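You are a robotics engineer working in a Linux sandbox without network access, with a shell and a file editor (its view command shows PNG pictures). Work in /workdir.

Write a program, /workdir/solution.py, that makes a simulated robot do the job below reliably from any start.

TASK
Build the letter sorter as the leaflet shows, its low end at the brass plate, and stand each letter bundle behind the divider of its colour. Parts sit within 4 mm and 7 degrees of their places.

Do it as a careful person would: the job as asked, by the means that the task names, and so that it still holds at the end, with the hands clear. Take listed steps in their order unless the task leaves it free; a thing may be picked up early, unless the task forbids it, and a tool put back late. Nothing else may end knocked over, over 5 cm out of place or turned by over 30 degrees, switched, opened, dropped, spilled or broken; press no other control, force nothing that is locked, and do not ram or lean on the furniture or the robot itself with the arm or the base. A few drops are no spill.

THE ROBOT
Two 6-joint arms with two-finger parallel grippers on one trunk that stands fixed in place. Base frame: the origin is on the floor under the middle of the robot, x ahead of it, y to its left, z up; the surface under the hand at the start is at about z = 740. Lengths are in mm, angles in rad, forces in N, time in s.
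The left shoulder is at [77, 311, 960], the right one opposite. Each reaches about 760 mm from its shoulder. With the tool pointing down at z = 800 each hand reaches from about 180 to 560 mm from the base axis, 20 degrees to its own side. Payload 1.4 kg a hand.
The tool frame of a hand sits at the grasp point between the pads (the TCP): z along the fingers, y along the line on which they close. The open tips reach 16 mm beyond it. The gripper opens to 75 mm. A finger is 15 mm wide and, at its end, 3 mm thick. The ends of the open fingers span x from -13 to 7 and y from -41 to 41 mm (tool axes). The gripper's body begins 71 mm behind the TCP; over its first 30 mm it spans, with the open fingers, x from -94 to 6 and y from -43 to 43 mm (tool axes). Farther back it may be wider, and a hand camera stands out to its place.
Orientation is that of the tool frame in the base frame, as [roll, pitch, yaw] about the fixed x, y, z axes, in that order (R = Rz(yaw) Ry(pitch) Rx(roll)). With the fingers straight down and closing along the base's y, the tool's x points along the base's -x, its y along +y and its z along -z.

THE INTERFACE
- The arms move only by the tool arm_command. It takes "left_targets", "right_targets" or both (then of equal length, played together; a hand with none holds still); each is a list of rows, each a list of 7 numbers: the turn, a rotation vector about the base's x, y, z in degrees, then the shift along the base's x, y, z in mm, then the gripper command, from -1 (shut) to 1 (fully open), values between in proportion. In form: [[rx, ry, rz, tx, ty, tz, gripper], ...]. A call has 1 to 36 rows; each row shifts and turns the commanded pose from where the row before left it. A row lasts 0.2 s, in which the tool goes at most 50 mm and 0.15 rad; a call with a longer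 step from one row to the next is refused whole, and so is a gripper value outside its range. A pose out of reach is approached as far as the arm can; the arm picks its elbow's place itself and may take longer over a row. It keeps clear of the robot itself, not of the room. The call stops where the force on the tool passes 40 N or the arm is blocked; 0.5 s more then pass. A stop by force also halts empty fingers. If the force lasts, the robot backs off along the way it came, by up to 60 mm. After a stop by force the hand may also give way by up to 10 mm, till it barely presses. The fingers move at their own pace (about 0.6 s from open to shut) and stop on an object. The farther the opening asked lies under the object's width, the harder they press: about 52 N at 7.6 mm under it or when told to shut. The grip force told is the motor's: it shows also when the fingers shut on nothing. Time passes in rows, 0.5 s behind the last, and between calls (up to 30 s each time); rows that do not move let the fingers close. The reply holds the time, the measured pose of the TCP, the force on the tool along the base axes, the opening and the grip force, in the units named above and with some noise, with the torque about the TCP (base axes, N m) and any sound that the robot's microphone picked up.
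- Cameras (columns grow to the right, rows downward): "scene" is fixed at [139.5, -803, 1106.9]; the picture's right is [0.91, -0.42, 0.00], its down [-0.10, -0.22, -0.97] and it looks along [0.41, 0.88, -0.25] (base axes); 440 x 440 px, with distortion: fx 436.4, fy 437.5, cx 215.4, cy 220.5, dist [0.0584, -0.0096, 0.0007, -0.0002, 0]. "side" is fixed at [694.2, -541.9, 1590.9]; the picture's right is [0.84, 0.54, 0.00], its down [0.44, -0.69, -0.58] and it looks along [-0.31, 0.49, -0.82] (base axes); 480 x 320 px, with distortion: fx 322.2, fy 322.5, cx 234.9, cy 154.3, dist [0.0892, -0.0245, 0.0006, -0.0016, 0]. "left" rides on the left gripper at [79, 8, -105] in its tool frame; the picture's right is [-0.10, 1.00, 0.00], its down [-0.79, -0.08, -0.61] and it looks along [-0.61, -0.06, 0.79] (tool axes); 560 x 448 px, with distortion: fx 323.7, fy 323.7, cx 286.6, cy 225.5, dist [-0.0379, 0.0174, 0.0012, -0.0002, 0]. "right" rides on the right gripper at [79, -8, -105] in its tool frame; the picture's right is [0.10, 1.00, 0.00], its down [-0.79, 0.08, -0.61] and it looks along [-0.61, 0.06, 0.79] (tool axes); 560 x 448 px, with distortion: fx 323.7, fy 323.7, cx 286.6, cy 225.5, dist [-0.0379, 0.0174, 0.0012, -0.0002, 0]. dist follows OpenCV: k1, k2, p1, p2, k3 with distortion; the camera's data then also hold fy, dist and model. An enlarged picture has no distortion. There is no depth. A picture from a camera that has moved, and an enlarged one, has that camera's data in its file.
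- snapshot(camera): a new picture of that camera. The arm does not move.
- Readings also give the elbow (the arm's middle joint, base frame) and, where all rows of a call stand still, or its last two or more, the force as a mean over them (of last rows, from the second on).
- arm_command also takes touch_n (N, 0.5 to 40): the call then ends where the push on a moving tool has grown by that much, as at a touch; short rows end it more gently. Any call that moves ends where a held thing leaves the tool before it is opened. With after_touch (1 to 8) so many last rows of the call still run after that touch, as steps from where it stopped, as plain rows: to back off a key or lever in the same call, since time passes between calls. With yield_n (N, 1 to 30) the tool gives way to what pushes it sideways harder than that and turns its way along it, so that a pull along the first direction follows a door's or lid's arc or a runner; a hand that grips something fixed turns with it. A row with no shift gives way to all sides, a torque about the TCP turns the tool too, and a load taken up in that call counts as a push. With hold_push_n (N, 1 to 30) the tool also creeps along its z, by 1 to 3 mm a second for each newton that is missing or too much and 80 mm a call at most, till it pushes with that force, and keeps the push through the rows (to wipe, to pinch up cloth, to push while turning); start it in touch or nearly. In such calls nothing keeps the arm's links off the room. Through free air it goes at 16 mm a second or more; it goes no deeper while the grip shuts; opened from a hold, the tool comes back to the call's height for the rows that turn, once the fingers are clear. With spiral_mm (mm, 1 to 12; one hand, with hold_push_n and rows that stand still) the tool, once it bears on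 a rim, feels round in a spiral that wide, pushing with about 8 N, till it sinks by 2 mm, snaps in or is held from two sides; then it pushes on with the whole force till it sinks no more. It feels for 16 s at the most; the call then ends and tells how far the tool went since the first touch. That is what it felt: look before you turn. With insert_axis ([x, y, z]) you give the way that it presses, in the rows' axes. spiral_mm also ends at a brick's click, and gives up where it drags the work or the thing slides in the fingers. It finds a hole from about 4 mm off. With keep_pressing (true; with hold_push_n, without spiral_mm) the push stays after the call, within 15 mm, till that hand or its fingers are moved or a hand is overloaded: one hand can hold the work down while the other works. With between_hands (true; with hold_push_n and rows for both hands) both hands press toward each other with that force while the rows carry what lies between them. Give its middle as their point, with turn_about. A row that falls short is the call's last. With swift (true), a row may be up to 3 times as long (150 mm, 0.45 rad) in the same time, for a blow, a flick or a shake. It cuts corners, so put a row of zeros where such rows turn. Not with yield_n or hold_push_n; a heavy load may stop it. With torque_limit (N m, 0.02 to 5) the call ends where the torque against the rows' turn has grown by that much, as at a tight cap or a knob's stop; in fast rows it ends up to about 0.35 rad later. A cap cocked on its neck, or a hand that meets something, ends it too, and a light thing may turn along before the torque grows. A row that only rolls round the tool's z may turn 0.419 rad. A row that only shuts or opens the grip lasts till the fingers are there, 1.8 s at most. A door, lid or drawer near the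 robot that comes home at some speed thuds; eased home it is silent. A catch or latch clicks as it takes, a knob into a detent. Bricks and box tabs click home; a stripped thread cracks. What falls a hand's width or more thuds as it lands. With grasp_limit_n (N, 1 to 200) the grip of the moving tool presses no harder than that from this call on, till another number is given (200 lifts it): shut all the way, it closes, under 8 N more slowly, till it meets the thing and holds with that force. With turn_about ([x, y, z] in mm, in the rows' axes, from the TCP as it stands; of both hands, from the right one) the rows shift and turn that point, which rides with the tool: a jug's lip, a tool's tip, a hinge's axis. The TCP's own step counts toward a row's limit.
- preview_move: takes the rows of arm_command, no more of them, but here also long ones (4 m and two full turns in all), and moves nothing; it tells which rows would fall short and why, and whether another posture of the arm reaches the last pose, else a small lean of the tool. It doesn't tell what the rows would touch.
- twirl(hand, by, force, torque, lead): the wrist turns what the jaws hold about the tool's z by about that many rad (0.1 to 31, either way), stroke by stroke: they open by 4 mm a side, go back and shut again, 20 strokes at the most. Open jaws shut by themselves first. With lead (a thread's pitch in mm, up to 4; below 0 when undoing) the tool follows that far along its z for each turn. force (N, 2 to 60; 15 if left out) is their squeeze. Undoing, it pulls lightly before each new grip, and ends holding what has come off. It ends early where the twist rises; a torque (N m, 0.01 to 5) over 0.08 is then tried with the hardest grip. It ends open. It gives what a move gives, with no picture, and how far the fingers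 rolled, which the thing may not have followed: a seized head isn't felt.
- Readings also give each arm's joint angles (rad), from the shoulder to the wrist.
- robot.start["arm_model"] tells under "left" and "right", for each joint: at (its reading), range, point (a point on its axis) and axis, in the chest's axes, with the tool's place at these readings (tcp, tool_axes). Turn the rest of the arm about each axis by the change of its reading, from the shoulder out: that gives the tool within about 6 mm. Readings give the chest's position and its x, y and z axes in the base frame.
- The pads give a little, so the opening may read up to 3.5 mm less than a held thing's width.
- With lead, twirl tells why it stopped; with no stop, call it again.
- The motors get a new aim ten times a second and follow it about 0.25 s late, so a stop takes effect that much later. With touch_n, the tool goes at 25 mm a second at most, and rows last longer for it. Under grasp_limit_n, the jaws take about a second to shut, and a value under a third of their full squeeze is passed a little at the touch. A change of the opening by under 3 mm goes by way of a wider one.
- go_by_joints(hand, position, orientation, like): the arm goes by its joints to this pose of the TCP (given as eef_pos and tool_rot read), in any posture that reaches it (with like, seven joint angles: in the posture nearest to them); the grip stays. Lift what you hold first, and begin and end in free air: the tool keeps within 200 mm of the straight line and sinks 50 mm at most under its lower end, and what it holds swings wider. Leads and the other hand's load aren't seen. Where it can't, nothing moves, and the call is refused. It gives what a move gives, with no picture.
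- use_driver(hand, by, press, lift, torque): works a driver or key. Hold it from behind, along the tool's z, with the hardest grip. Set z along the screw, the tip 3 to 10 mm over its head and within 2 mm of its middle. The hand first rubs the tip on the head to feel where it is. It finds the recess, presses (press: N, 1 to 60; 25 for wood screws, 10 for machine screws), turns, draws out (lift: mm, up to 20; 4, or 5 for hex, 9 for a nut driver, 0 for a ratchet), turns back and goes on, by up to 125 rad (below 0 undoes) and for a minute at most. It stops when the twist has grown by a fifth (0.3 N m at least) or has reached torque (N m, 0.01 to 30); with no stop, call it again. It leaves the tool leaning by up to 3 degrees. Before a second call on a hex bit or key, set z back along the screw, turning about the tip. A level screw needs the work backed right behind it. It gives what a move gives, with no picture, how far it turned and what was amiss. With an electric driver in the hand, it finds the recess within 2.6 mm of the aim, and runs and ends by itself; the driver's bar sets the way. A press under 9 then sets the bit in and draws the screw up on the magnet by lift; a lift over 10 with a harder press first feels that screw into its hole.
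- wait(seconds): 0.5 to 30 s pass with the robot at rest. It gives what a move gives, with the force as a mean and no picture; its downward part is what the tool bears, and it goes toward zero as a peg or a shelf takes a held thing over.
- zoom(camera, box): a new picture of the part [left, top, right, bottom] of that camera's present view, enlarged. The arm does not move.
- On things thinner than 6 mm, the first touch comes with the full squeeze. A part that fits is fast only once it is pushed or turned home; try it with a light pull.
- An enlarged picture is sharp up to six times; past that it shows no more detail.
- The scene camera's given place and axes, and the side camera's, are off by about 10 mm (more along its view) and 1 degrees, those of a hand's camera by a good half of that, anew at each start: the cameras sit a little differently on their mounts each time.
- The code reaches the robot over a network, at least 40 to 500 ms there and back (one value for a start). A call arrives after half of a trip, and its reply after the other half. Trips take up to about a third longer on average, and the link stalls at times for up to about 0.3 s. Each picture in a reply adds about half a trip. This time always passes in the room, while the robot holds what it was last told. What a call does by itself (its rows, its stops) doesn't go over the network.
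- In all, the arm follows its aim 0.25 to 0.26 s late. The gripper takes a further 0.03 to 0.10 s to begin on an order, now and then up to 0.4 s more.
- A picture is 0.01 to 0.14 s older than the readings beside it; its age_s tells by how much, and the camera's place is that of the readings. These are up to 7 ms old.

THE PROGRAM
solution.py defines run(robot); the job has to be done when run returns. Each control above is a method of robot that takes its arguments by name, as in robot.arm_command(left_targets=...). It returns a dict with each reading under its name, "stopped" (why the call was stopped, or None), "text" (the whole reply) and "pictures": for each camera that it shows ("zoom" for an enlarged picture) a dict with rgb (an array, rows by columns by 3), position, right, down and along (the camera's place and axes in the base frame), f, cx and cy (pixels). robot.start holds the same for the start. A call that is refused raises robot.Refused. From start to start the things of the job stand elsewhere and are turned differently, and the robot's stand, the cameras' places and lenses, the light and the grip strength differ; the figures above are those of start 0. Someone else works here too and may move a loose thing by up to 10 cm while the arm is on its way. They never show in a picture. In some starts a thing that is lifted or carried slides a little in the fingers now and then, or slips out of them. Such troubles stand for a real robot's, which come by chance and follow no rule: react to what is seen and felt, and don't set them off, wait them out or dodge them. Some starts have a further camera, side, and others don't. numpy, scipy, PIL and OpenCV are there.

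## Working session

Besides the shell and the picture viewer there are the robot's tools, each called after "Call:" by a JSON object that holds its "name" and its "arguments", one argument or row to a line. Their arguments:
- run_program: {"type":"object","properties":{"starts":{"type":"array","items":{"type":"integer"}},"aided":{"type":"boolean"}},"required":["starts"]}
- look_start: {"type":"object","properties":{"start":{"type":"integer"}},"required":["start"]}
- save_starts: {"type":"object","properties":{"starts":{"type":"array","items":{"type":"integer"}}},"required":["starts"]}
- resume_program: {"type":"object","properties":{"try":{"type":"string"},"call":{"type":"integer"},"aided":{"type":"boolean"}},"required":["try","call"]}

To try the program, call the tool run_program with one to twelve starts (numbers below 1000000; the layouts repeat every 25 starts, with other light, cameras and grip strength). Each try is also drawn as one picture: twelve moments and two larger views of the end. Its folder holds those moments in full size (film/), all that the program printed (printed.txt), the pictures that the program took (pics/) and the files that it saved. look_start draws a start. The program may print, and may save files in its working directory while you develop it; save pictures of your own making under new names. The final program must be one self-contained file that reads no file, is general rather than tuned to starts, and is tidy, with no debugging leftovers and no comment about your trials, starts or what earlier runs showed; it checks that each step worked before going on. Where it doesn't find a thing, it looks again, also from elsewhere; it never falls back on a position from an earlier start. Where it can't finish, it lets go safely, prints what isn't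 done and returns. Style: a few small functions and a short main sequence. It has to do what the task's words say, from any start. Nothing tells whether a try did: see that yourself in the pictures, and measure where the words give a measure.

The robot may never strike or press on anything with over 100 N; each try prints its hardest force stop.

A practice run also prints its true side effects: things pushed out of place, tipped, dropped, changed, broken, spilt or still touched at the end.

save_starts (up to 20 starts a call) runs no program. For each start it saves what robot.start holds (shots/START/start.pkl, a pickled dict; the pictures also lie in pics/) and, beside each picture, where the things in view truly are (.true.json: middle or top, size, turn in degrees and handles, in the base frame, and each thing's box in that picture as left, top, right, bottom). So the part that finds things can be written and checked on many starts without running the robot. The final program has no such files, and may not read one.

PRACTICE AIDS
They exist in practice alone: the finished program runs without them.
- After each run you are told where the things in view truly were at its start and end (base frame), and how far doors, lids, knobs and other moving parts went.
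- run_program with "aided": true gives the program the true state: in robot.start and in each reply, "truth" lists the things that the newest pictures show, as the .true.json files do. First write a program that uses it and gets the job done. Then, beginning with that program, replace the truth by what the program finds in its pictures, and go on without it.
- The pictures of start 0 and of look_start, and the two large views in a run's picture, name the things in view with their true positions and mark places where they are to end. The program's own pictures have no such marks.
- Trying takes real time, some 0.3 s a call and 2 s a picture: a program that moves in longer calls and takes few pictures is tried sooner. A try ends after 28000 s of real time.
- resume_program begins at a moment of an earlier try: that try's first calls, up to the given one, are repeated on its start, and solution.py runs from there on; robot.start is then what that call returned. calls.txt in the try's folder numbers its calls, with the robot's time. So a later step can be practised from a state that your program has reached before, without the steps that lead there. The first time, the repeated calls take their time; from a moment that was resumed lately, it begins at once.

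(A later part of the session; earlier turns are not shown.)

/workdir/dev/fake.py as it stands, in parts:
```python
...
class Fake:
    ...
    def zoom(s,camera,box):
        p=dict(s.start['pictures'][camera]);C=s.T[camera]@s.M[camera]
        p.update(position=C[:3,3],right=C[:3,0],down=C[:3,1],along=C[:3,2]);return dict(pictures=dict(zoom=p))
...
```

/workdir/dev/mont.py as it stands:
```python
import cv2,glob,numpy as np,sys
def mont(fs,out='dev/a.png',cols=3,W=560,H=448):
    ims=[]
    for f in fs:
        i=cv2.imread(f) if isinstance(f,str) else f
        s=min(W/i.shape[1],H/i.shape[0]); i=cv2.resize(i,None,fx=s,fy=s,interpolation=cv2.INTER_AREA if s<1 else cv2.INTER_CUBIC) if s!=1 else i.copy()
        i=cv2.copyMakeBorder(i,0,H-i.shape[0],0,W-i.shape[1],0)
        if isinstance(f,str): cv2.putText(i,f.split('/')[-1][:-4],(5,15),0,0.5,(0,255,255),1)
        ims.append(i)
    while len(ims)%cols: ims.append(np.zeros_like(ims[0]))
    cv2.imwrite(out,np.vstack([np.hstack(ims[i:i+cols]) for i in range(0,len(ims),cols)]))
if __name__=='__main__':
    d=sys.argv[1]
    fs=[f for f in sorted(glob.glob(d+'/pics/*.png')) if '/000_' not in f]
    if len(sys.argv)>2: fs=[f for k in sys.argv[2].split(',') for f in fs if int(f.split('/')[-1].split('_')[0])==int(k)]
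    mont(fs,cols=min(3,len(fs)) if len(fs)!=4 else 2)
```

Call:
{"name": "run_program", "arguments": {
  "starts": [0,1,2,3,4,5,6,7,8,9,10,11],
  "aided": true
}}

```text
start 0: the program ran to its end; ended at 15 s after 8 calls; force stops 0; side effects: none; picture: runs/009_start0/film.png
truly, at the start (base frame, mm): sorter plinth middle [486.0, -50.0, 752.0], turned 90.0 degrees; stepped rail middle [595.0, 212.0, 797.0], turned -84.0 degrees; stepped rail middle [632.0, 216.0, 797.0], turned -84.0 degrees; green divider middle [521.0, 205.0, 794.0], turned -84.0 degrees; yellow divider middle [411.0, 194.0, 794.0], turned -84.0 degrees; red divider middle [558.0, 209.0, 794.0], turned -84.0 degrees; blue divider middle [448.0, 198.0, 794.0], turned -84.0 degrees; black divider middle [484.0, 201.0, 794.0], turned -84.0 degrees; green letter bundle middle [551.0, -312.0, 793.0], turned -109.0 degrees; yellow letter bundle middle [441.0, -274.0, 793.0], turned -109.0 degrees; red letter bundle middle [606.0, -331.0, 793.0], turned -109.0 degrees; blue letter bundle middle [496.0, -293.0, 793.0], turned -109.0 degrees; letter holder middle [523.0, -302.0, 753.0], turned -109.0 degrees; board holder middle [521.0, 205.0, 751.0], turned -84.0 degrees
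truly, at the end (base frame, mm): sorter plinth middle [486.0, -50.0, 752.0], turned 90.0 degrees; stepped rail middle [595.0, 212.0, 797.0], turned -84.0 degrees; stepped rail middle [632.0, 216.0, 797.0], turned -84.0 degrees; green divider middle [521.0, 205.0, 794.0], turned -84.0 degrees; yellow divider middle [411.0, 194.0, 794.0], turned -84.0 degrees; red divider middle [558.0, 209.0, 794.0], turned -84.0 degrees; blue divider middle [448.0, 198.0, 794.0], turned -84.0 degrees; black divider middle [484.0, 201.0, 794.0], turned -84.0 degrees; green letter bundle middle [551.0, -312.0, 793.0], turned -109.0 degrees; yellow letter bundle middle [441.0, -274.0, 793.0], turned -109.0 degrees; red letter bundle middle [606.0, -331.0, 793.0], turned -109.0 degrees; blue letter bundle middle [496.0, -293.0, 793.0], turned -109.0 degrees; board holder middle [521.0, 205.0, 751.0], turned -84.0 degrees; letter holder middle [523.0, -302.0, 753.0], turned -109.0 degrees
left [-0.2  0.2 -0.2  0.7 -1.3  0. ] [ 171.  189. 1130.]
left [ 0.1 -0.4  0.4  2.3  0.4  0.9] [ 231.  330. 1130.]
right [ 0.4  0.2 -0.2 -0.3  0.4 -0.9] [ 170. -190. 1129.]
right [ 0.2  0.  -0.2  1.3 -0.6 -1.5] [ 231. -330. 1128.]

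start 1: the program ran to its end; ended at 13 s after 8 calls; force stops 0; side effects: none; picture: runs/009_start1/film.png
truly, at the start (base frame, mm): sorter plinth middle [506.0, 22.0, 752.0], turned -76.0 degrees; stepped rail middle [584.0, 269.0, 797.0], turned -105.0 degrees; stepped rail middle [619.0, 259.0, 797.0], turned -105.0 degrees; green divider middle [512.0, 288.0, 794.0], turned -105.0 degrees; yellow divider middle [405.0, 318.0, 794.0], turned -105.0 degrees; red divider middle [548.0, 279.0, 794.0], turned -105.0 degrees; blue divider middle [441.0, 308.0, 794.0], turned -105.0 degrees; black divider middle [477.0, 298.0, 794.0], turned -105.0 degrees; green letter bundle middle [570.0, -282.0, 793.0], turned -109.0 degrees; yellow letter bundle middle [460.0, -244.0, 793.0], turned -109.0 degrees; red letter bundle middle [625.0, -301.0, 793.0], turned -109.0 degrees; blue letter bundle middle [515.0, -263.0, 793.0], turned -109.0 degrees; letter holder middle [542.0, -273.0, 753.0], turned -109.0 degrees; board holder middle [512.0, 288.0, 751.0], turned -105.0 degrees
truly, at the end (base frame, mm): sorter plinth middle [506.0, 22.0, 752.0], turned -76.0 degrees; stepped rail middle [584.0, 269.0, 797.0], turned -105.0 degrees; stepped rail middle [619.0, 259.0, 797.0], turned -105.0 degrees; green divider middle [512.0, 288.0, 794.0], turned -105.0 degrees; yellow divider middle [405.0, 318.0, 794.0], turned -105.0 degrees; red divider middle [548.0, 279.0, 794.0], turned -105.0 degrees; blue divider middle [441.0, 308.0, 794.0], turned -105.0 degrees; black divider middle [477.0, 298.0, 794.0], turned -105.0 degrees; green letter bundle middle [570.0, -282.0, 793.0], turned -109.0 degrees; yellow letter bundle middle [460.0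, -244.0, 793.0], turned -109.0 degrees; red letter bundle middle [625.0, -301.0, 793.0], turned -109.0 degrees; blue letter bundle middle [515.0, -263.0, 793.0], turned -109.0 degrees; board holder middle [512.0, 288.0, 751.0], turned -105.0 degrees; letter holder middle [542.0, -273.0, 753.0], turned -109.0 degrees
left [-0.2  0.1 -0.1  0.3 -1.4 -0.4] [ 170.  189. 1130.]
left [ 0.2 -0.3  0.3  1.5 -0.6 -0.8] [ 231.  329. 1129.]
right [ 0.2  0.  -0.  -1.3  0.8  1.3] [ 169. -190. 1131.]
right [-0.1 -0.2 -0.3  1.3  0.4  1. ] [ 231. -329. 1131.]

start 2: the program ran to its end; ended at 15 s after 8 calls; force stops 0; side effects: none; picture: runs/009_start2/film.png
truly, at the start (base frame, mm): sorter plinth middle [535.0, -122.0, 752.0], turned -92.0 degrees; stepped rail middle [594.0, 127.0, 797.0], turned -106.0 degrees; stepped rail middle [630.0, 117.0, 797.0], turned -106.0 degrees; green divider middle [523.0, 148.0, 794.0], turned -106.0 degrees; yellow divider middle [417.0, 180.0, 794.0], turned -106.0 degrees; red divider middle [559.0, 138.0, 794.0], turned -106.0 degrees; blue divider middle [452.0, 169.0, 794.0], turned -106.0 degrees; black divider middle [488.0, 159.0, 794.0], turned -106.0 degrees; green letter bundle middle [578.0, -326.0, 793.0], turned -86.0 degrees; yellow letter bundle middle [463.0, -334.0, 793.0], turned -86.0 degrees; red letter bundle middle [636.0, -321.0, 793.0], turned -86.0 degrees; blue letter bundle middle [520.0, -330.0, 793.0], turned -86.0 degrees; letter holder middle [549.0, -328.0, 753.0], turned -86.0 degrees
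truly, at the end (base frame, mm): sorter plinth middle [535.0, -122.0, 752.0], turned -92.0 degrees; stepped rail middle [594.0, 127.0, 797.0], turned -106.0 degrees; stepped rail middle [630.0, 117.0, 797.0], turned -106.0 degrees; green divider middle [523.0, 148.0, 794.0], turned -106.0 degrees; yellow divider middle [417.0, 180.0, 794.0], turned -106.0 degrees; red divider middle [559.0, 138.0, 794.0], turned -106.0 degrees; blue divider middle [452.0, 169.0, 794.0], turned -106.0 degrees; black divider middle [488.0, 159.0, 794.0], turned -106.0 degrees; green letter bundle middle [578.0, -326.0, 793.0], turned -86.0 degrees; yellow letter bundle middle [463.0, -334.0, 793.0], turned -86.0 degrees; red letter bundle middle [636.0, -321.0, 793.0], turned -86.0 degrees; blue letter bundle middle [520.0, -330.0, 793.0], turned -86.0 degrees; board holder middle [523.0, 148.0, 751.0], turned -106.0 degrees; letter holder middle [549.0, -328.0, 753.0], turned -86.0 degrees
left [-0.1  0.  -0.1 -1.3  0.6  0.9] [ 169.  191. 1131.]
left [ 0.3 -0.2  0.3 -0.5  1.3  0.7] [ 229.  330. 1131.]
right [ 0.2  0.1  0.4 -0.6  1.3  0.1] [ 170. -190. 1130.]
right [ 0.  -0.2 -0.2  1.4  1.1  0.6] [ 231. -329. 1130.]

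start 3: the program ran to its end; ended at 14 s after 8 calls; force stops 0; side effects: none; picture: runs/009_start3/film.png
truly, at the start (base frame, mm): sorter plinth middle [468.0, -5.0, 752.0], turned -178.0 degrees; stepped rail middle [567.0, 322.0, 797.0], turned -67.0 degrees; stepped rail middle [601.0, 336.0, 797.0], turned -67.0 degrees; green divider middle [499.0, 293.0, 794.0], turned -67.0 degrees; yellow divider middle [397.0, 249.0, 794.0], turned -67.0 degrees; red divider middle [533.0, 307.0, 794.0], turned -67.0 degrees; blue divider middle [431.0, 264.0, 794.0], turned -67.0 degrees; black divider middle [465.0, 278.0, 794.0], turned -67.0 degrees; green letter bundle middle [536.0, -259.0, 793.0], turned -82.0 degrees; yellow letter bundle middle [421.0, -274.0, 793.0], turned -82.0 degrees; red letter bundle middle [594.0, -251.0, 793.0], turned -82.0 degrees; blue letter bundle middle [479.0, -266.0, 793.0], turned -82.0 degrees; letter holder middle [508.0, -262.0, 753.0], turned -82.0 degrees; board holder middle [499.0, 293.0, 751.0], turned -67.0 degrees
truly, at the end (base frame, mm): sorter plinth middle [468.0, -5.0, 752.0], turned -178.0 degrees; stepped rail middle [567.0, 322.0, 797.0], turned -67.0 degrees; stepped rail middle [601.0, 336.0, 797.0], turned -67.0 degrees; green divider middle [499.0, 293.0, 794.0], turned -67.0 degrees; yellow divider middle [397.0, 249.0, 794.0], turned -67.0 degrees; red divider middle [533.0, 307.0, 794.0], turned -67.0 degrees; blue divider middle [431.0, 264.0, 794.0], turned -67.0 degrees; black divider middle [465.0, 278.0, 794.0], turned -67.0 degrees; green letter bundle middle [536.0, -259.0, 793.0], turned -82.0 degrees; yellow letter bundle middle [421.0, -274.0, 793.0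], turned -82.0 degrees; red letter bundle middle [594.0, -251.0, 793.0], turned -82.0 degrees; blue letter bundle middle [479.0, -266.0, 793.0], turned -82.0 degrees; letter holder middle [508.0, -262.0, 753.0], turned -82.0 degrees; board holder middle [499.0, 293.0, 751.0], turned -67.0 degrees
left [-0.1  0.1 -0.4 -2.  -0.3 -1.3] [ 168.  190. 1129.]
left [-0.1 -0.1  0.1  0.6  1.  -0.5] [ 230.  331. 1129.]
right [ 0.1  0.   0.2  0.3  0.9 -1.4] [ 170. -190. 1129.]
right [-0.2 -0.1 -0.1 -0.6 -1.4 -0.8] [ 229. -331. 1129.]

start 4: the program ran to its end; ended at 11 s after 8 calls; force stops 0; side effects: none; picture: runs/009_start4/film.png
truly, at the start (base frame, mm): sorter plinth middle [503.0, -69.0, 752.0], turned -85.0 degrees; stepped rail middle [549.0, 176.0, 797.0], turned -99.0 degrees; stepped rail middle [586.0, 170.0, 797.0], turned -99.0 degrees; green divider middle [476.0, 188.0, 794.0], turned -99.0 degrees; yellow divider middle [366.0, 205.0, 794.0], turned -99.0 degrees; red divider middle [513.0, 182.0, 794.0], turned -99.0 degrees; blue divider middle [403.0, 199.0, 794.0], turned -99.0 degrees; black divider middle [439.0, 193.0, 794.0], turned -99.0 degrees; green letter bundle middle [523.0, -321.0, 793.0], turned -88.0 degrees; yellow letter bundle middle [407.0, -325.0, 793.0], turned -88.0 degrees; red letter bundle middle [581.0, -318.0, 793.0], turned -88.0 degrees; blue letter bundle middle [465.0, -323.0, 793.0], turned -88.0 degrees; letter holder middle [494.0, -322.0, 753.0], turned -88.0 degrees; board holder middle [476.0, 188.0, 751.0], turned -99.0 degrees
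truly, at the end (base frame, mm): sorter plinth middle [503.0, -69.0, 752.0], turned -85.0 degrees; stepped rail middle [549.0, 176.0, 797.0], turned -99.0 degrees; stepped rail middle [586.0, 170.0, 797.0], turned -99.0 degrees; green divider middle [476.0, 188.0, 794.0], turned -99.0 degrees; yellow divider middle [366.0, 205.0, 794.0], turned -99.0 degrees; red divider middle [513.0, 182.0, 794.0], turned -99.0 degrees; blue divider middle [403.0, 199.0, 794.0], turned -99.0 degrees; black divider middle [439.0, 193.0, 794.0], turned -99.0 degrees; green letter bundle middle [523.0, -321.0, 793.0], turned -88.0 degrees; yellow letter bundle middle [407.0, -325.0, 793.0], turned -88.0 degrees; red letter bundle middle [581.0, -318.0, 793.0], turned -88.0 degrees; blue letter bundle middle [465.0, -323.0, 793.0], turned -88.0 degrees; board holder middle [476.0, 188.0, 751.0], turned -99.0 degrees; letter holder middle [494.0, -322.0, 753.0], turned -88.0 degrees
left [-0.2  0.2 -0.2 -1.3  0.5 -0.7] [ 169.  191. 1130.]
left [ 0.  -0.1  0.4 -0.1  1.4 -1. ] [ 229.  331. 1129.]
right [ 0.2 -0.  -0.1  0.5  0.5 -1. ] [ 170. -190. 1129.]
right [-0.1 -0.1 -0.3  0.6 -0.8 -0.1] [ 230. -330. 1130.]

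start 5: the program ran to its end; ended at 13 s after 8 calls; force stops 0; side effects: none; picture: runs/009_start5/film.png
truly, at the start (base frame, mm): sorter plinth middle [447.0, -93.0, 752.0], turned -98.0 degrees; stepped rail middle [562.0, 157.0, 797.0], turned -104.0 degrees; stepped rail middle [598.0, 148.0, 797.0], turned -104.0 degrees; green divider middle [490.0, 174.0, 794.0], turned -104.0 degrees; yellow divider middle [382.0, 200.0, 794.0], turned -104.0 degrees; red divider middle [526.0, 165.0, 794.0], turned -104.0 degrees; blue divider middle [418.0, 192.0, 794.0], turned -104.0 degrees; black divider middle [454.0, 183.0, 794.0], turned -104.0 degrees; green letter bundle middle [554.0, -312.0, 793.0], turned -86.0 degrees; yellow letter bundle middle [438.0, -320.0, 793.0], turned -86.0 degrees; red letter bundle middle [612.0, -307.0, 793.0], turned -86.0 degrees; blue letter bundle middle [496.0, -316.0, 793.0], turned -86.0 degrees; letter holder middle [525.0, -314.0, 753.0], turned -86.0 degrees; board holder middle [490.0, 174.0, 751.0], turned -104.0 degrees
truly, at the end (base frame, mm): sorter plinth middle [447.0, -93.0, 752.0], turned -98.0 degrees; stepped rail middle [562.0, 157.0, 797.0], turned -104.0 degrees; stepped rail middle [598.0, 148.0, 797.0], turned -104.0 degrees; green divider middle [490.0, 174.0, 794.0], turned -104.0 degrees; yellow divider middle [382.0, 200.0, 794.0], turned -104.0 degrees; red divider middle [526.0, 165.0, 794.0], turned -104.0 degrees; blue divider middle [418.0, 192.0, 794.0], turned -104.0 degrees; black divider middle [454.0, 183.0, 794.0], turned -104.0 degrees; green letter bundle middle [554.0, -312.0, 793.0], turned -86.0 degrees; yellow letter bundle middle [438.0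, -320.0, 793.0], turned -86.0 degrees; red letter bundle middle [612.0, -307.0, 793.0], turned -86.0 degrees; blue letter bundle middle [496.0, -316.0, 793.0], turned -86.0 degrees; board holder middle [490.0, 174.0, 751.0], turned -104.0 degrees; letter holder middle [525.0, -314.0, 753.0], turned -86.0 degrees
left [-0.2  0.2 -0.2 -1.3  0.9  0.1] [ 169.  192. 1130.]
left [ 0.2 -0.2  0.3 -0.7  1.1  0.7] [ 229.  330. 1131.]
right [ 0.2  0.1  0.4 -0.5 -0.1 -0.2] [ 170. -191. 1130.]
right [-0.2 -0.2 -0.2 -0.4 -0.4  0.1] [ 229. -330. 1130.]

start 6: the program ran to its end; ended at 11 s after 8 calls; force stops 0; side effects: none; picture: runs/009_start6/film.png
truly, at the start (base frame, mm): sorter plinth middle [442.0, -72.0, 752.0], turned -88.0 degrees; stepped rail middle [606.0, 155.0, 797.0], turned -97.0 degrees; stepped rail middle [642.0, 151.0, 797.0], turned -97.0 degrees; green divider middle [532.0, 165.0, 794.0], turned -97.0 degrees; yellow divider middle [422.0, 179.0, 794.0], turned -97.0 degrees; red divider middle [569.0, 160.0, 794.0], turned -97.0 degrees; blue divider middle [459.0, 174.0, 794.0], turned -97.0 degrees; black divider middle [496.0, 170.0, 794.0], turned -97.0 degrees; green letter bundle middle [491.0, -310.0, 793.0], turned -107.0 degrees; yellow letter bundle middle [380.0, -276.0, 793.0], turned -107.0 degrees; red letter bundle middle [546.0, -328.0, 793.0], turned -107.0 degrees; blue letter bundle middle [435.0, -293.0, 793.0], turned -107.0 degrees; letter holder middle [463.0, -302.0, 753.0], turned -107.0 degrees; board holder middle [532.0, 165.0, 751.0], turned -97.0 degrees
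truly, at the end (base frame, mm): sorter plinth middle [442.0, -72.0, 752.0], turned -88.0 degrees; stepped rail middle [606.0, 155.0, 797.0], turned -97.0 degrees; stepped rail middle [642.0, 151.0, 797.0], turned -97.0 degrees; green divider middle [532.0, 165.0, 794.0], turned -97.0 degrees; yellow divider middle [422.0, 179.0, 794.0], turned -97.0 degrees; red divider middle [569.0, 160.0, 794.0], turned -97.0 degrees; blue divider middle [459.0, 174.0, 794.0], turned -97.0 degrees; black divider middle [496.0, 170.0, 794.0], turned -97.0 degrees; green letter bundle middle [491.0, -310.0, 793.0], turned -107.0 degrees; yellow letter bundle middle [380.0, -276.0, 793.0], turned -107.0 degrees; red letter bundle middle [546.0, -328.0, 793.0], turned -107.0 degrees; blue letter bundle middle [435.0, -293.0, 793.0], turned -107.0 degrees; letter holder middle [463.0, -302.0, 753.0], turned -107.0 degrees; board holder middle [532.0, 165.0, 751.0], turned -97.0 degrees
left [-0.4  0.1 -0.3  0.7  0.5  0.3] [ 171.  192. 1130.]
left [-0.  -0.2  0.3 -0.3 -0.4 -0.2] [ 229.  329. 1130.]
right [ 0.3 -0.2  0.  -0.9  1.7  0.9] [ 169. -189. 1130.]
right [ 0.  -0.2 -0.1  0.2  0.6  0.8] [ 230. -329. 1130.]

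start 7: the program ran to its end; ended at 13 s after 8 calls; force stops 0; side effects: none; picture: runs/009_start7/film.png
truly, at the start (base frame, mm): sorter plinth middle [504.0, -29.0, 752.0], turned -95.0 degrees; stepped rail middle [526.0, 211.0, 797.0], turned -88.0 degrees; stepped rail middle [563.0, 212.0, 797.0], turned -88.0 degrees; green divider middle [452.0, 209.0, 794.0], turned -88.0 degrees; yellow divider middle [341.0, 206.0, 794.0], turned -88.0 degrees; red divider middle [489.0, 210.0, 794.0], turned -88.0 degrees; blue divider middle [378.0, 207.0, 794.0], turned -88.0 degrees; black divider middle [415.0, 208.0, 794.0], turned -88.0 degrees; green letter bundle middle [568.0, -279.0, 793.0], turned -104.0 degrees; yellow letter bundle middle [455.0, -252.0, 793.0], turned -104.0 degrees; red letter bundle middle [624.0, -293.0, 793.0], turned -104.0 degrees; blue letter bundle middle [512.0, -265.0, 793.0], turned -104.0 degrees; board holder middle [452.0, 209.0, 751.0], turned -88.0 degrees; letter holder middle [540.0, -272.0, 753.0], turned -104.0 degrees
truly, at the end (base frame, mm): sorter plinth middle [504.0, -29.0, 752.0], turned -95.0 degrees; stepped rail middle [526.0, 211.0, 797.0], turned -88.0 degrees; stepped rail middle [563.0, 212.0, 797.0], turned -88.0 degrees; green divider middle [452.0, 209.0, 794.0], turned -88.0 degrees; yellow divider middle [341.0, 206.0, 794.0], turned -88.0 degrees; red divider middle [489.0, 210.0, 794.0], turned -88.0 degrees; blue divider middle [378.0, 207.0, 794.0], turned -88.0 degrees; black divider middle [415.0, 208.0, 794.0], turned -88.0 degrees; green letter bundle middle [568.0, -279.0, 793.0], turned -104.0 degrees; yellow letter bundle middle [455.0, -252.0,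 793.0], turned -104.0 degrees; red letter bundle middle [624.0, -293.0, 793.0], turned -104.0 degrees; blue letter bundle middle [512.0, -265.0, 793.0], turned -104.0 degrees; board holder middle [452.0, 209.0, 751.0], turned -88.0 degrees; letter holder middle [540.0, -272.0, 753.0], turned -104.0 degrees
left [-0.   0.1 -0.3 -1.  -0.3 -0.1] [ 169.  190. 1130.]
left [-0.  -0.3  0.4 -0.5  0.   0.9] [ 228.  329. 1130.]
right [ 0.2  0.   0.4  0.6 -0.5 -0.6] [ 171. -191. 1129.]
right [ 0.  -0.3 -0.1 -0.   0.1 -0.2] [ 230. -330. 1129.]

start 8: the program ran to its end; ended at 13 s after 8 calls; force stops 0; side effects: none; picture: runs/009_start8/film.png
truly, at the start (base frame, mm): sorter plinth middle [482.0, 7.0, 752.0], turned -89.0 degrees; stepped rail middle [540.0, 235.0, 797.0], turned -102.0 degrees; stepped rail middle [576.0, 227.0, 797.0], turned -102.0 degrees; green divider middle [468.0, 250.0, 794.0], turned -102.0 degrees; yellow divider middle [359.0, 274.0, 794.0], turned -102.0 degrees; red divider middle [504.0, 243.0, 794.0], turned -102.0 degrees; blue divider middle [395.0, 266.0, 794.0], turned -102.0 degrees; black divider middle [431.0, 258.0, 794.0], turned -102.0 degrees; green letter bundle middle [560.0, -229.0, 793.0], turned -73.0 degrees; yellow letter bundle middle [449.0, -263.0, 793.0], turned -73.0 degrees; red letter bundle middle [616.0, -213.0, 793.0], turned -73.0 degrees; blue letter bundle middle [505.0, -246.0, 793.0], turned -73.0 degrees; letter holder middle [533.0, -238.0, 753.0], turned -73.0 degrees; board holder middle [468.0, 250.0, 751.0], turned -102.0 degrees
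truly, at the end (base frame, mm): sorter plinth middle [482.0, 7.0, 752.0], turned -89.0 degrees; stepped rail middle [540.0, 235.0, 797.0], turned -102.0 degrees; stepped rail middle [576.0, 227.0, 797.0], turned -102.0 degrees; green divider middle [468.0, 250.0, 794.0], turned -102.0 degrees; yellow divider middle [359.0, 274.0, 794.0], turned -102.0 degrees; red divider middle [504.0, 243.0, 794.0], turned -102.0 degrees; blue divider middle [395.0, 266.0, 794.0], turned -102.0 degrees; black divider middle [431.0, 258.0, 794.0], turned -102.0 degrees; green letter bundle middle [560.0, -229.0, 793.0], turned -73.0 degrees; yellow letter bundle middle [449.0, -263.0, 793.0], turned -73.0 degrees; red letter bundle middle [616.0, -213.0, 793.0], turned -73.0 degrees; blue letter bundle middle [505.0, -246.0, 793.0], turned -73.0 degrees; board holder middle [468.0, 250.0, 751.0], turned -102.0 degrees; letter holder middle [533.0, -238.0, 753.0], turned -73.0 degrees
left [-0.1  0.1 -0.1  0.6 -0.7 -0.4] [ 171.  190. 1130.]
left [ 0.1 -0.2  0.2  0.4  1.2  0.1] [ 230.  331. 1130.]
right [ 0.2 -0.2  0.1  0.4  0.9  0. ] [ 170. -190. 1130.]
right [ 0.1 -0.3 -0.3  1.   0.5 -1. ] [ 230. -329. 1128.]

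start 9: the program ran to its end; ended at 14 s after 8 calls; force stops 0; side effects: none; picture: runs/009_start9/film.png
truly, at the start (base frame, mm): sorter plinth middle [435.0, -90.0, 752.0], turned -98.0 degrees; stepped rail middle [507.0, 161.0, 797.0], turned -107.0 degrees; stepped rail middle [542.0, 150.0, 797.0], turned -107.0 degrees; green divider middle [436.0, 182.0, 794.0], turned -107.0 degrees; yellow divider middle [330.0, 215.0, 794.0], turned -107.0 degrees; red divider middle [471.0, 172.0, 794.0], turned -107.0 degrees; blue divider middle [365.0, 204.0, 794.0], turned -107.0 degrees; black divider middle [401.0, 193.0, 794.0], turned -107.0 degrees; green letter bundle middle [434.0, -332.0, 793.0], turned -98.0 degrees; yellow letter bundle middle [319.0, -316.0, 793.0], turned -98.0 degrees; red letter bundle middle [491.0, -340.0, 793.0], turned -98.0 degrees; blue letter bundle middle [376.0, -324.0, 793.0], turned -98.0 degrees; letter holder middle [405.0, -328.0, 753.0], turned -98.0 degrees; board holder middle [436.0, 182.0, 751.0], turned -107.0 degrees
truly, at the end (base frame, mm): sorter plinth middle [435.0, -90.0, 752.0], turned -98.0 degrees; stepped rail middle [507.0, 161.0, 797.0], turned -107.0 degrees; stepped rail middle [542.0, 150.0, 797.0], turned -107.0 degrees; green divider middle [436.0, 182.0, 794.0], turned -107.0 degrees; yellow divider middle [330.0, 215.0, 794.0], turned -107.0 degrees; red divider middle [471.0, 172.0, 794.0], turned -107.0 degrees; blue divider middle [365.0, 204.0, 794.0], turned -107.0 degrees; black divider middle [401.0, 193.0, 794.0], turned -107.0 degrees; green letter bundle middle [434.0, -332.0, 793.0], turned -98.0 degrees; yellow letter bundle middle [319.0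, -316.0, 793.0], turned -98.0 degrees; red letter bundle middle [491.0, -340.0, 793.0], turned -98.0 degrees; blue letter bundle middle [376.0, -324.0, 793.0], turned -98.0 degrees; letter holder middle [405.0, -328.0, 753.0], turned -98.0 degrees; board holder middle [436.0, 182.0, 751.0], turned -107.0 degrees
left [-0.3  0.2  0.  -0.3 -0.9 -0.6] [ 170.  189. 1130.]
left [ 0.2 -0.4  0.3 -0.4 -2.2  1.1] [ 229.  327. 1131.]
right [ 0.2  0.2 -0.3 -0.1  1.5  0.6] [ 170. -188. 1131.]
right [ 0.1  0.  -0.1 -0.6  1.  -0.3] [ 229. -329. 1130.]

start 10: the program ran to its end; ended at 10 s after 8 calls; force stops 0; side effects: none; picture: runs/009_start10/film.png
truly, at the start (base frame, mm): sorter plinth middle [451.0, 5.0, 752.0], turned -113.0 degrees; stepped rail middle [488.0, 265.0, 797.0], turned -106.0 degrees; stepped rail middle [524.0, 254.0, 797.0], turned -106.0 degrees; green divider middle [417.0, 285.0, 794.0], turned -106.0 degrees; yellow divider middle [311.0, 316.0, 794.0], turned -106.0 degrees; red divider middle [453.0, 275.0, 794.0], turned -106.0 degrees; blue divider middle [346.0, 305.0, 794.0], turned -106.0 degrees; black divider middle [382.0, 295.0, 794.0], turned -106.0 degrees; green letter bundle middle [467.0, -289.0, 793.0], turned -111.0 degrees; yellow letter bundle middle [359.0, -248.0, 793.0], turned -111.0 degrees; red letter bundle middle [522.0, -309.0, 793.0], turned -111.0 degrees; blue letter bundle middle [413.0, -268.0, 793.0], turned -111.0 degrees; board holder middle [417.0, 285.0, 751.0], turned -106.0 degrees; letter holder middle [440.0, -279.0, 753.0], turned -111.0 degrees
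truly, at the end (base frame, mm): sorter plinth middle [451.0, 5.0, 752.0], turned -113.0 degrees; stepped rail middle [488.0, 265.0, 797.0], turned -106.0 degrees; stepped rail middle [524.0, 254.0, 797.0], turned -106.0 degrees; green divider middle [417.0, 285.0, 794.0], turned -106.0 degrees; yellow divider middle [311.0, 316.0, 794.0], turned -106.0 degrees; red divider middle [453.0, 275.0, 794.0], turned -106.0 degrees; blue divider middle [346.0, 305.0, 794.0], turned -106.0 degrees; black divider middle [382.0, 295.0, 794.0], turned -106.0 degrees; green letter bundle middle [467.0, -289.0, 793.0], turned -111.0 degrees; yellow letter bundle middle [359.0, -248.0, 793.0], turned -111.0 degrees; red letter bundle middle [522.0, -309.0, 793.0], turned -111.0 degrees; blue letter bundle middle [413.0, -268.0, 793.0], turned -111.0 degrees; board holder middle [417.0, 285.0, 751.0], turned -106.0 degrees; letter holder middle [440.0, -279.0, 753.0], turned -111.0 degrees
left [-0.3 -0.2 -0.3  0.2 -0.6 -0.5] [ 170.  190. 1129.]
left [ 0.1 -0.2  0.3 -0.4  1.2 -0.8] [ 229.  331. 1129.]
right [ 0.1  0.   0.1 -0.5 -0.2 -0.2] [ 170. -190. 1130.]
right [-0.3 -0.  -0.3  0.9 -0.3  0.3] [ 230. -330. 1131.]

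start 11: the program ran to its end; ended at 15 s after 8 calls; force stops 0; side effects: none; picture: runs/009_start11/film.png
truly, at the start (base frame, mm): sorter plinth middle [517.0, -47.0, 752.0], turned -99.0 degrees; stepped rail middle [593.0, 224.0, 797.0], turned -106.0 degrees; stepped rail middle [629.0, 213.0, 797.0], turned -106.0 degrees; green divider middle [522.0, 244.0, 794.0], turned -106.0 degrees; yellow divider middle [415.0, 275.0, 794.0], turned -106.0 degrees; red divider middle [558.0, 234.0, 794.0], turned -106.0 degrees; blue divider middle [451.0, 265.0, 794.0], turned -106.0 degrees; black divider middle [486.0, 254.0, 794.0], turned -106.0 degrees; green letter bundle middle [546.0, -274.0, 793.0], turned -97.0 degrees; yellow letter bundle middle [431.0, -261.0, 793.0], turned -97.0 degrees; red letter bundle middle [604.0, -281.0, 793.0], turned -97.0 degrees; blue letter bundle middle [489.0, -268.0, 793.0], turned -97.0 degrees; letter holder middle [517.0, -271.0, 753.0], turned -97.0 degrees; board holder middle [522.0, 244.0, 751.0], turned -106.0 degrees
truly, at the end (base frame, mm): sorter plinth middle [517.0, -47.0, 752.0], turned -99.0 degrees; stepped rail middle [593.0, 224.0, 797.0], turned -106.0 degrees; stepped rail middle [629.0, 213.0, 797.0], turned -106.0 degrees; green divider middle [522.0, 244.0, 794.0], turned -106.0 degrees; yellow divider middle [415.0, 275.0, 794.0], turned -106.0 degrees; red divider middle [558.0, 234.0, 794.0], turned -106.0 degrees; blue divider middle [451.0, 265.0, 794.0], turned -106.0 degrees; black divider middle [486.0, 254.0, 794.0], turned -106.0 degrees; green letter bundle middle [546.0, -274.0, 793.0], turned -97.0 degrees; yellow letter bundle middle [431.0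, -261.0, 793.0], turned -97.0 degrees; red letter bundle middle [604.0, -281.0, 793.0], turned -97.0 degrees; blue letter bundle middle [489.0, -268.0, 793.0], turned -97.0 degrees; board holder middle [522.0, 244.0, 751.0], turned -106.0 degrees; letter holder middle [517.0, -271.0, 753.0], turned -97.0 degrees
left [-0.2  0.1  0.1 -0.7 -0.9 -0.7] [ 169.  189. 1129.]
left [-0.1 -0.2  0.2  0.2  0.2 -0.9] [ 230.  330. 1129.]
right [0.2 0.1 0.1 0.  2.1 0. ] [ 170. -188. 1130.]
right [ 0.  -0.2 -0.3  0.8 -0.4 -0.4] [ 230. -330. 1129.]
```

```bash
cd /workdir; rm -f dev/a.png; ls runs/009_start3/pics; python3 -c "
import sys; sys.path.insert(0,'dev')
from mont import *
fs=sorted(glob.glob('runs/009_start3/pics/*zoom.png'))+sorted(glob.glob('runs/009_start2/pics/*zoom.png'))[::2]
mont(fs,cols=3,W=420,H=336)
"
```

```text
000_left.json
000_left.png
000_right.json
000_right.png
000_scene.json
000_scene.png
000_side.json
000_side.png
002_zoom.json
002_zoom.png
005_zoom.json
005_zoom.png
007_zoom.json
007_zoom.png
010_zoom.json
010_zoom.png
```

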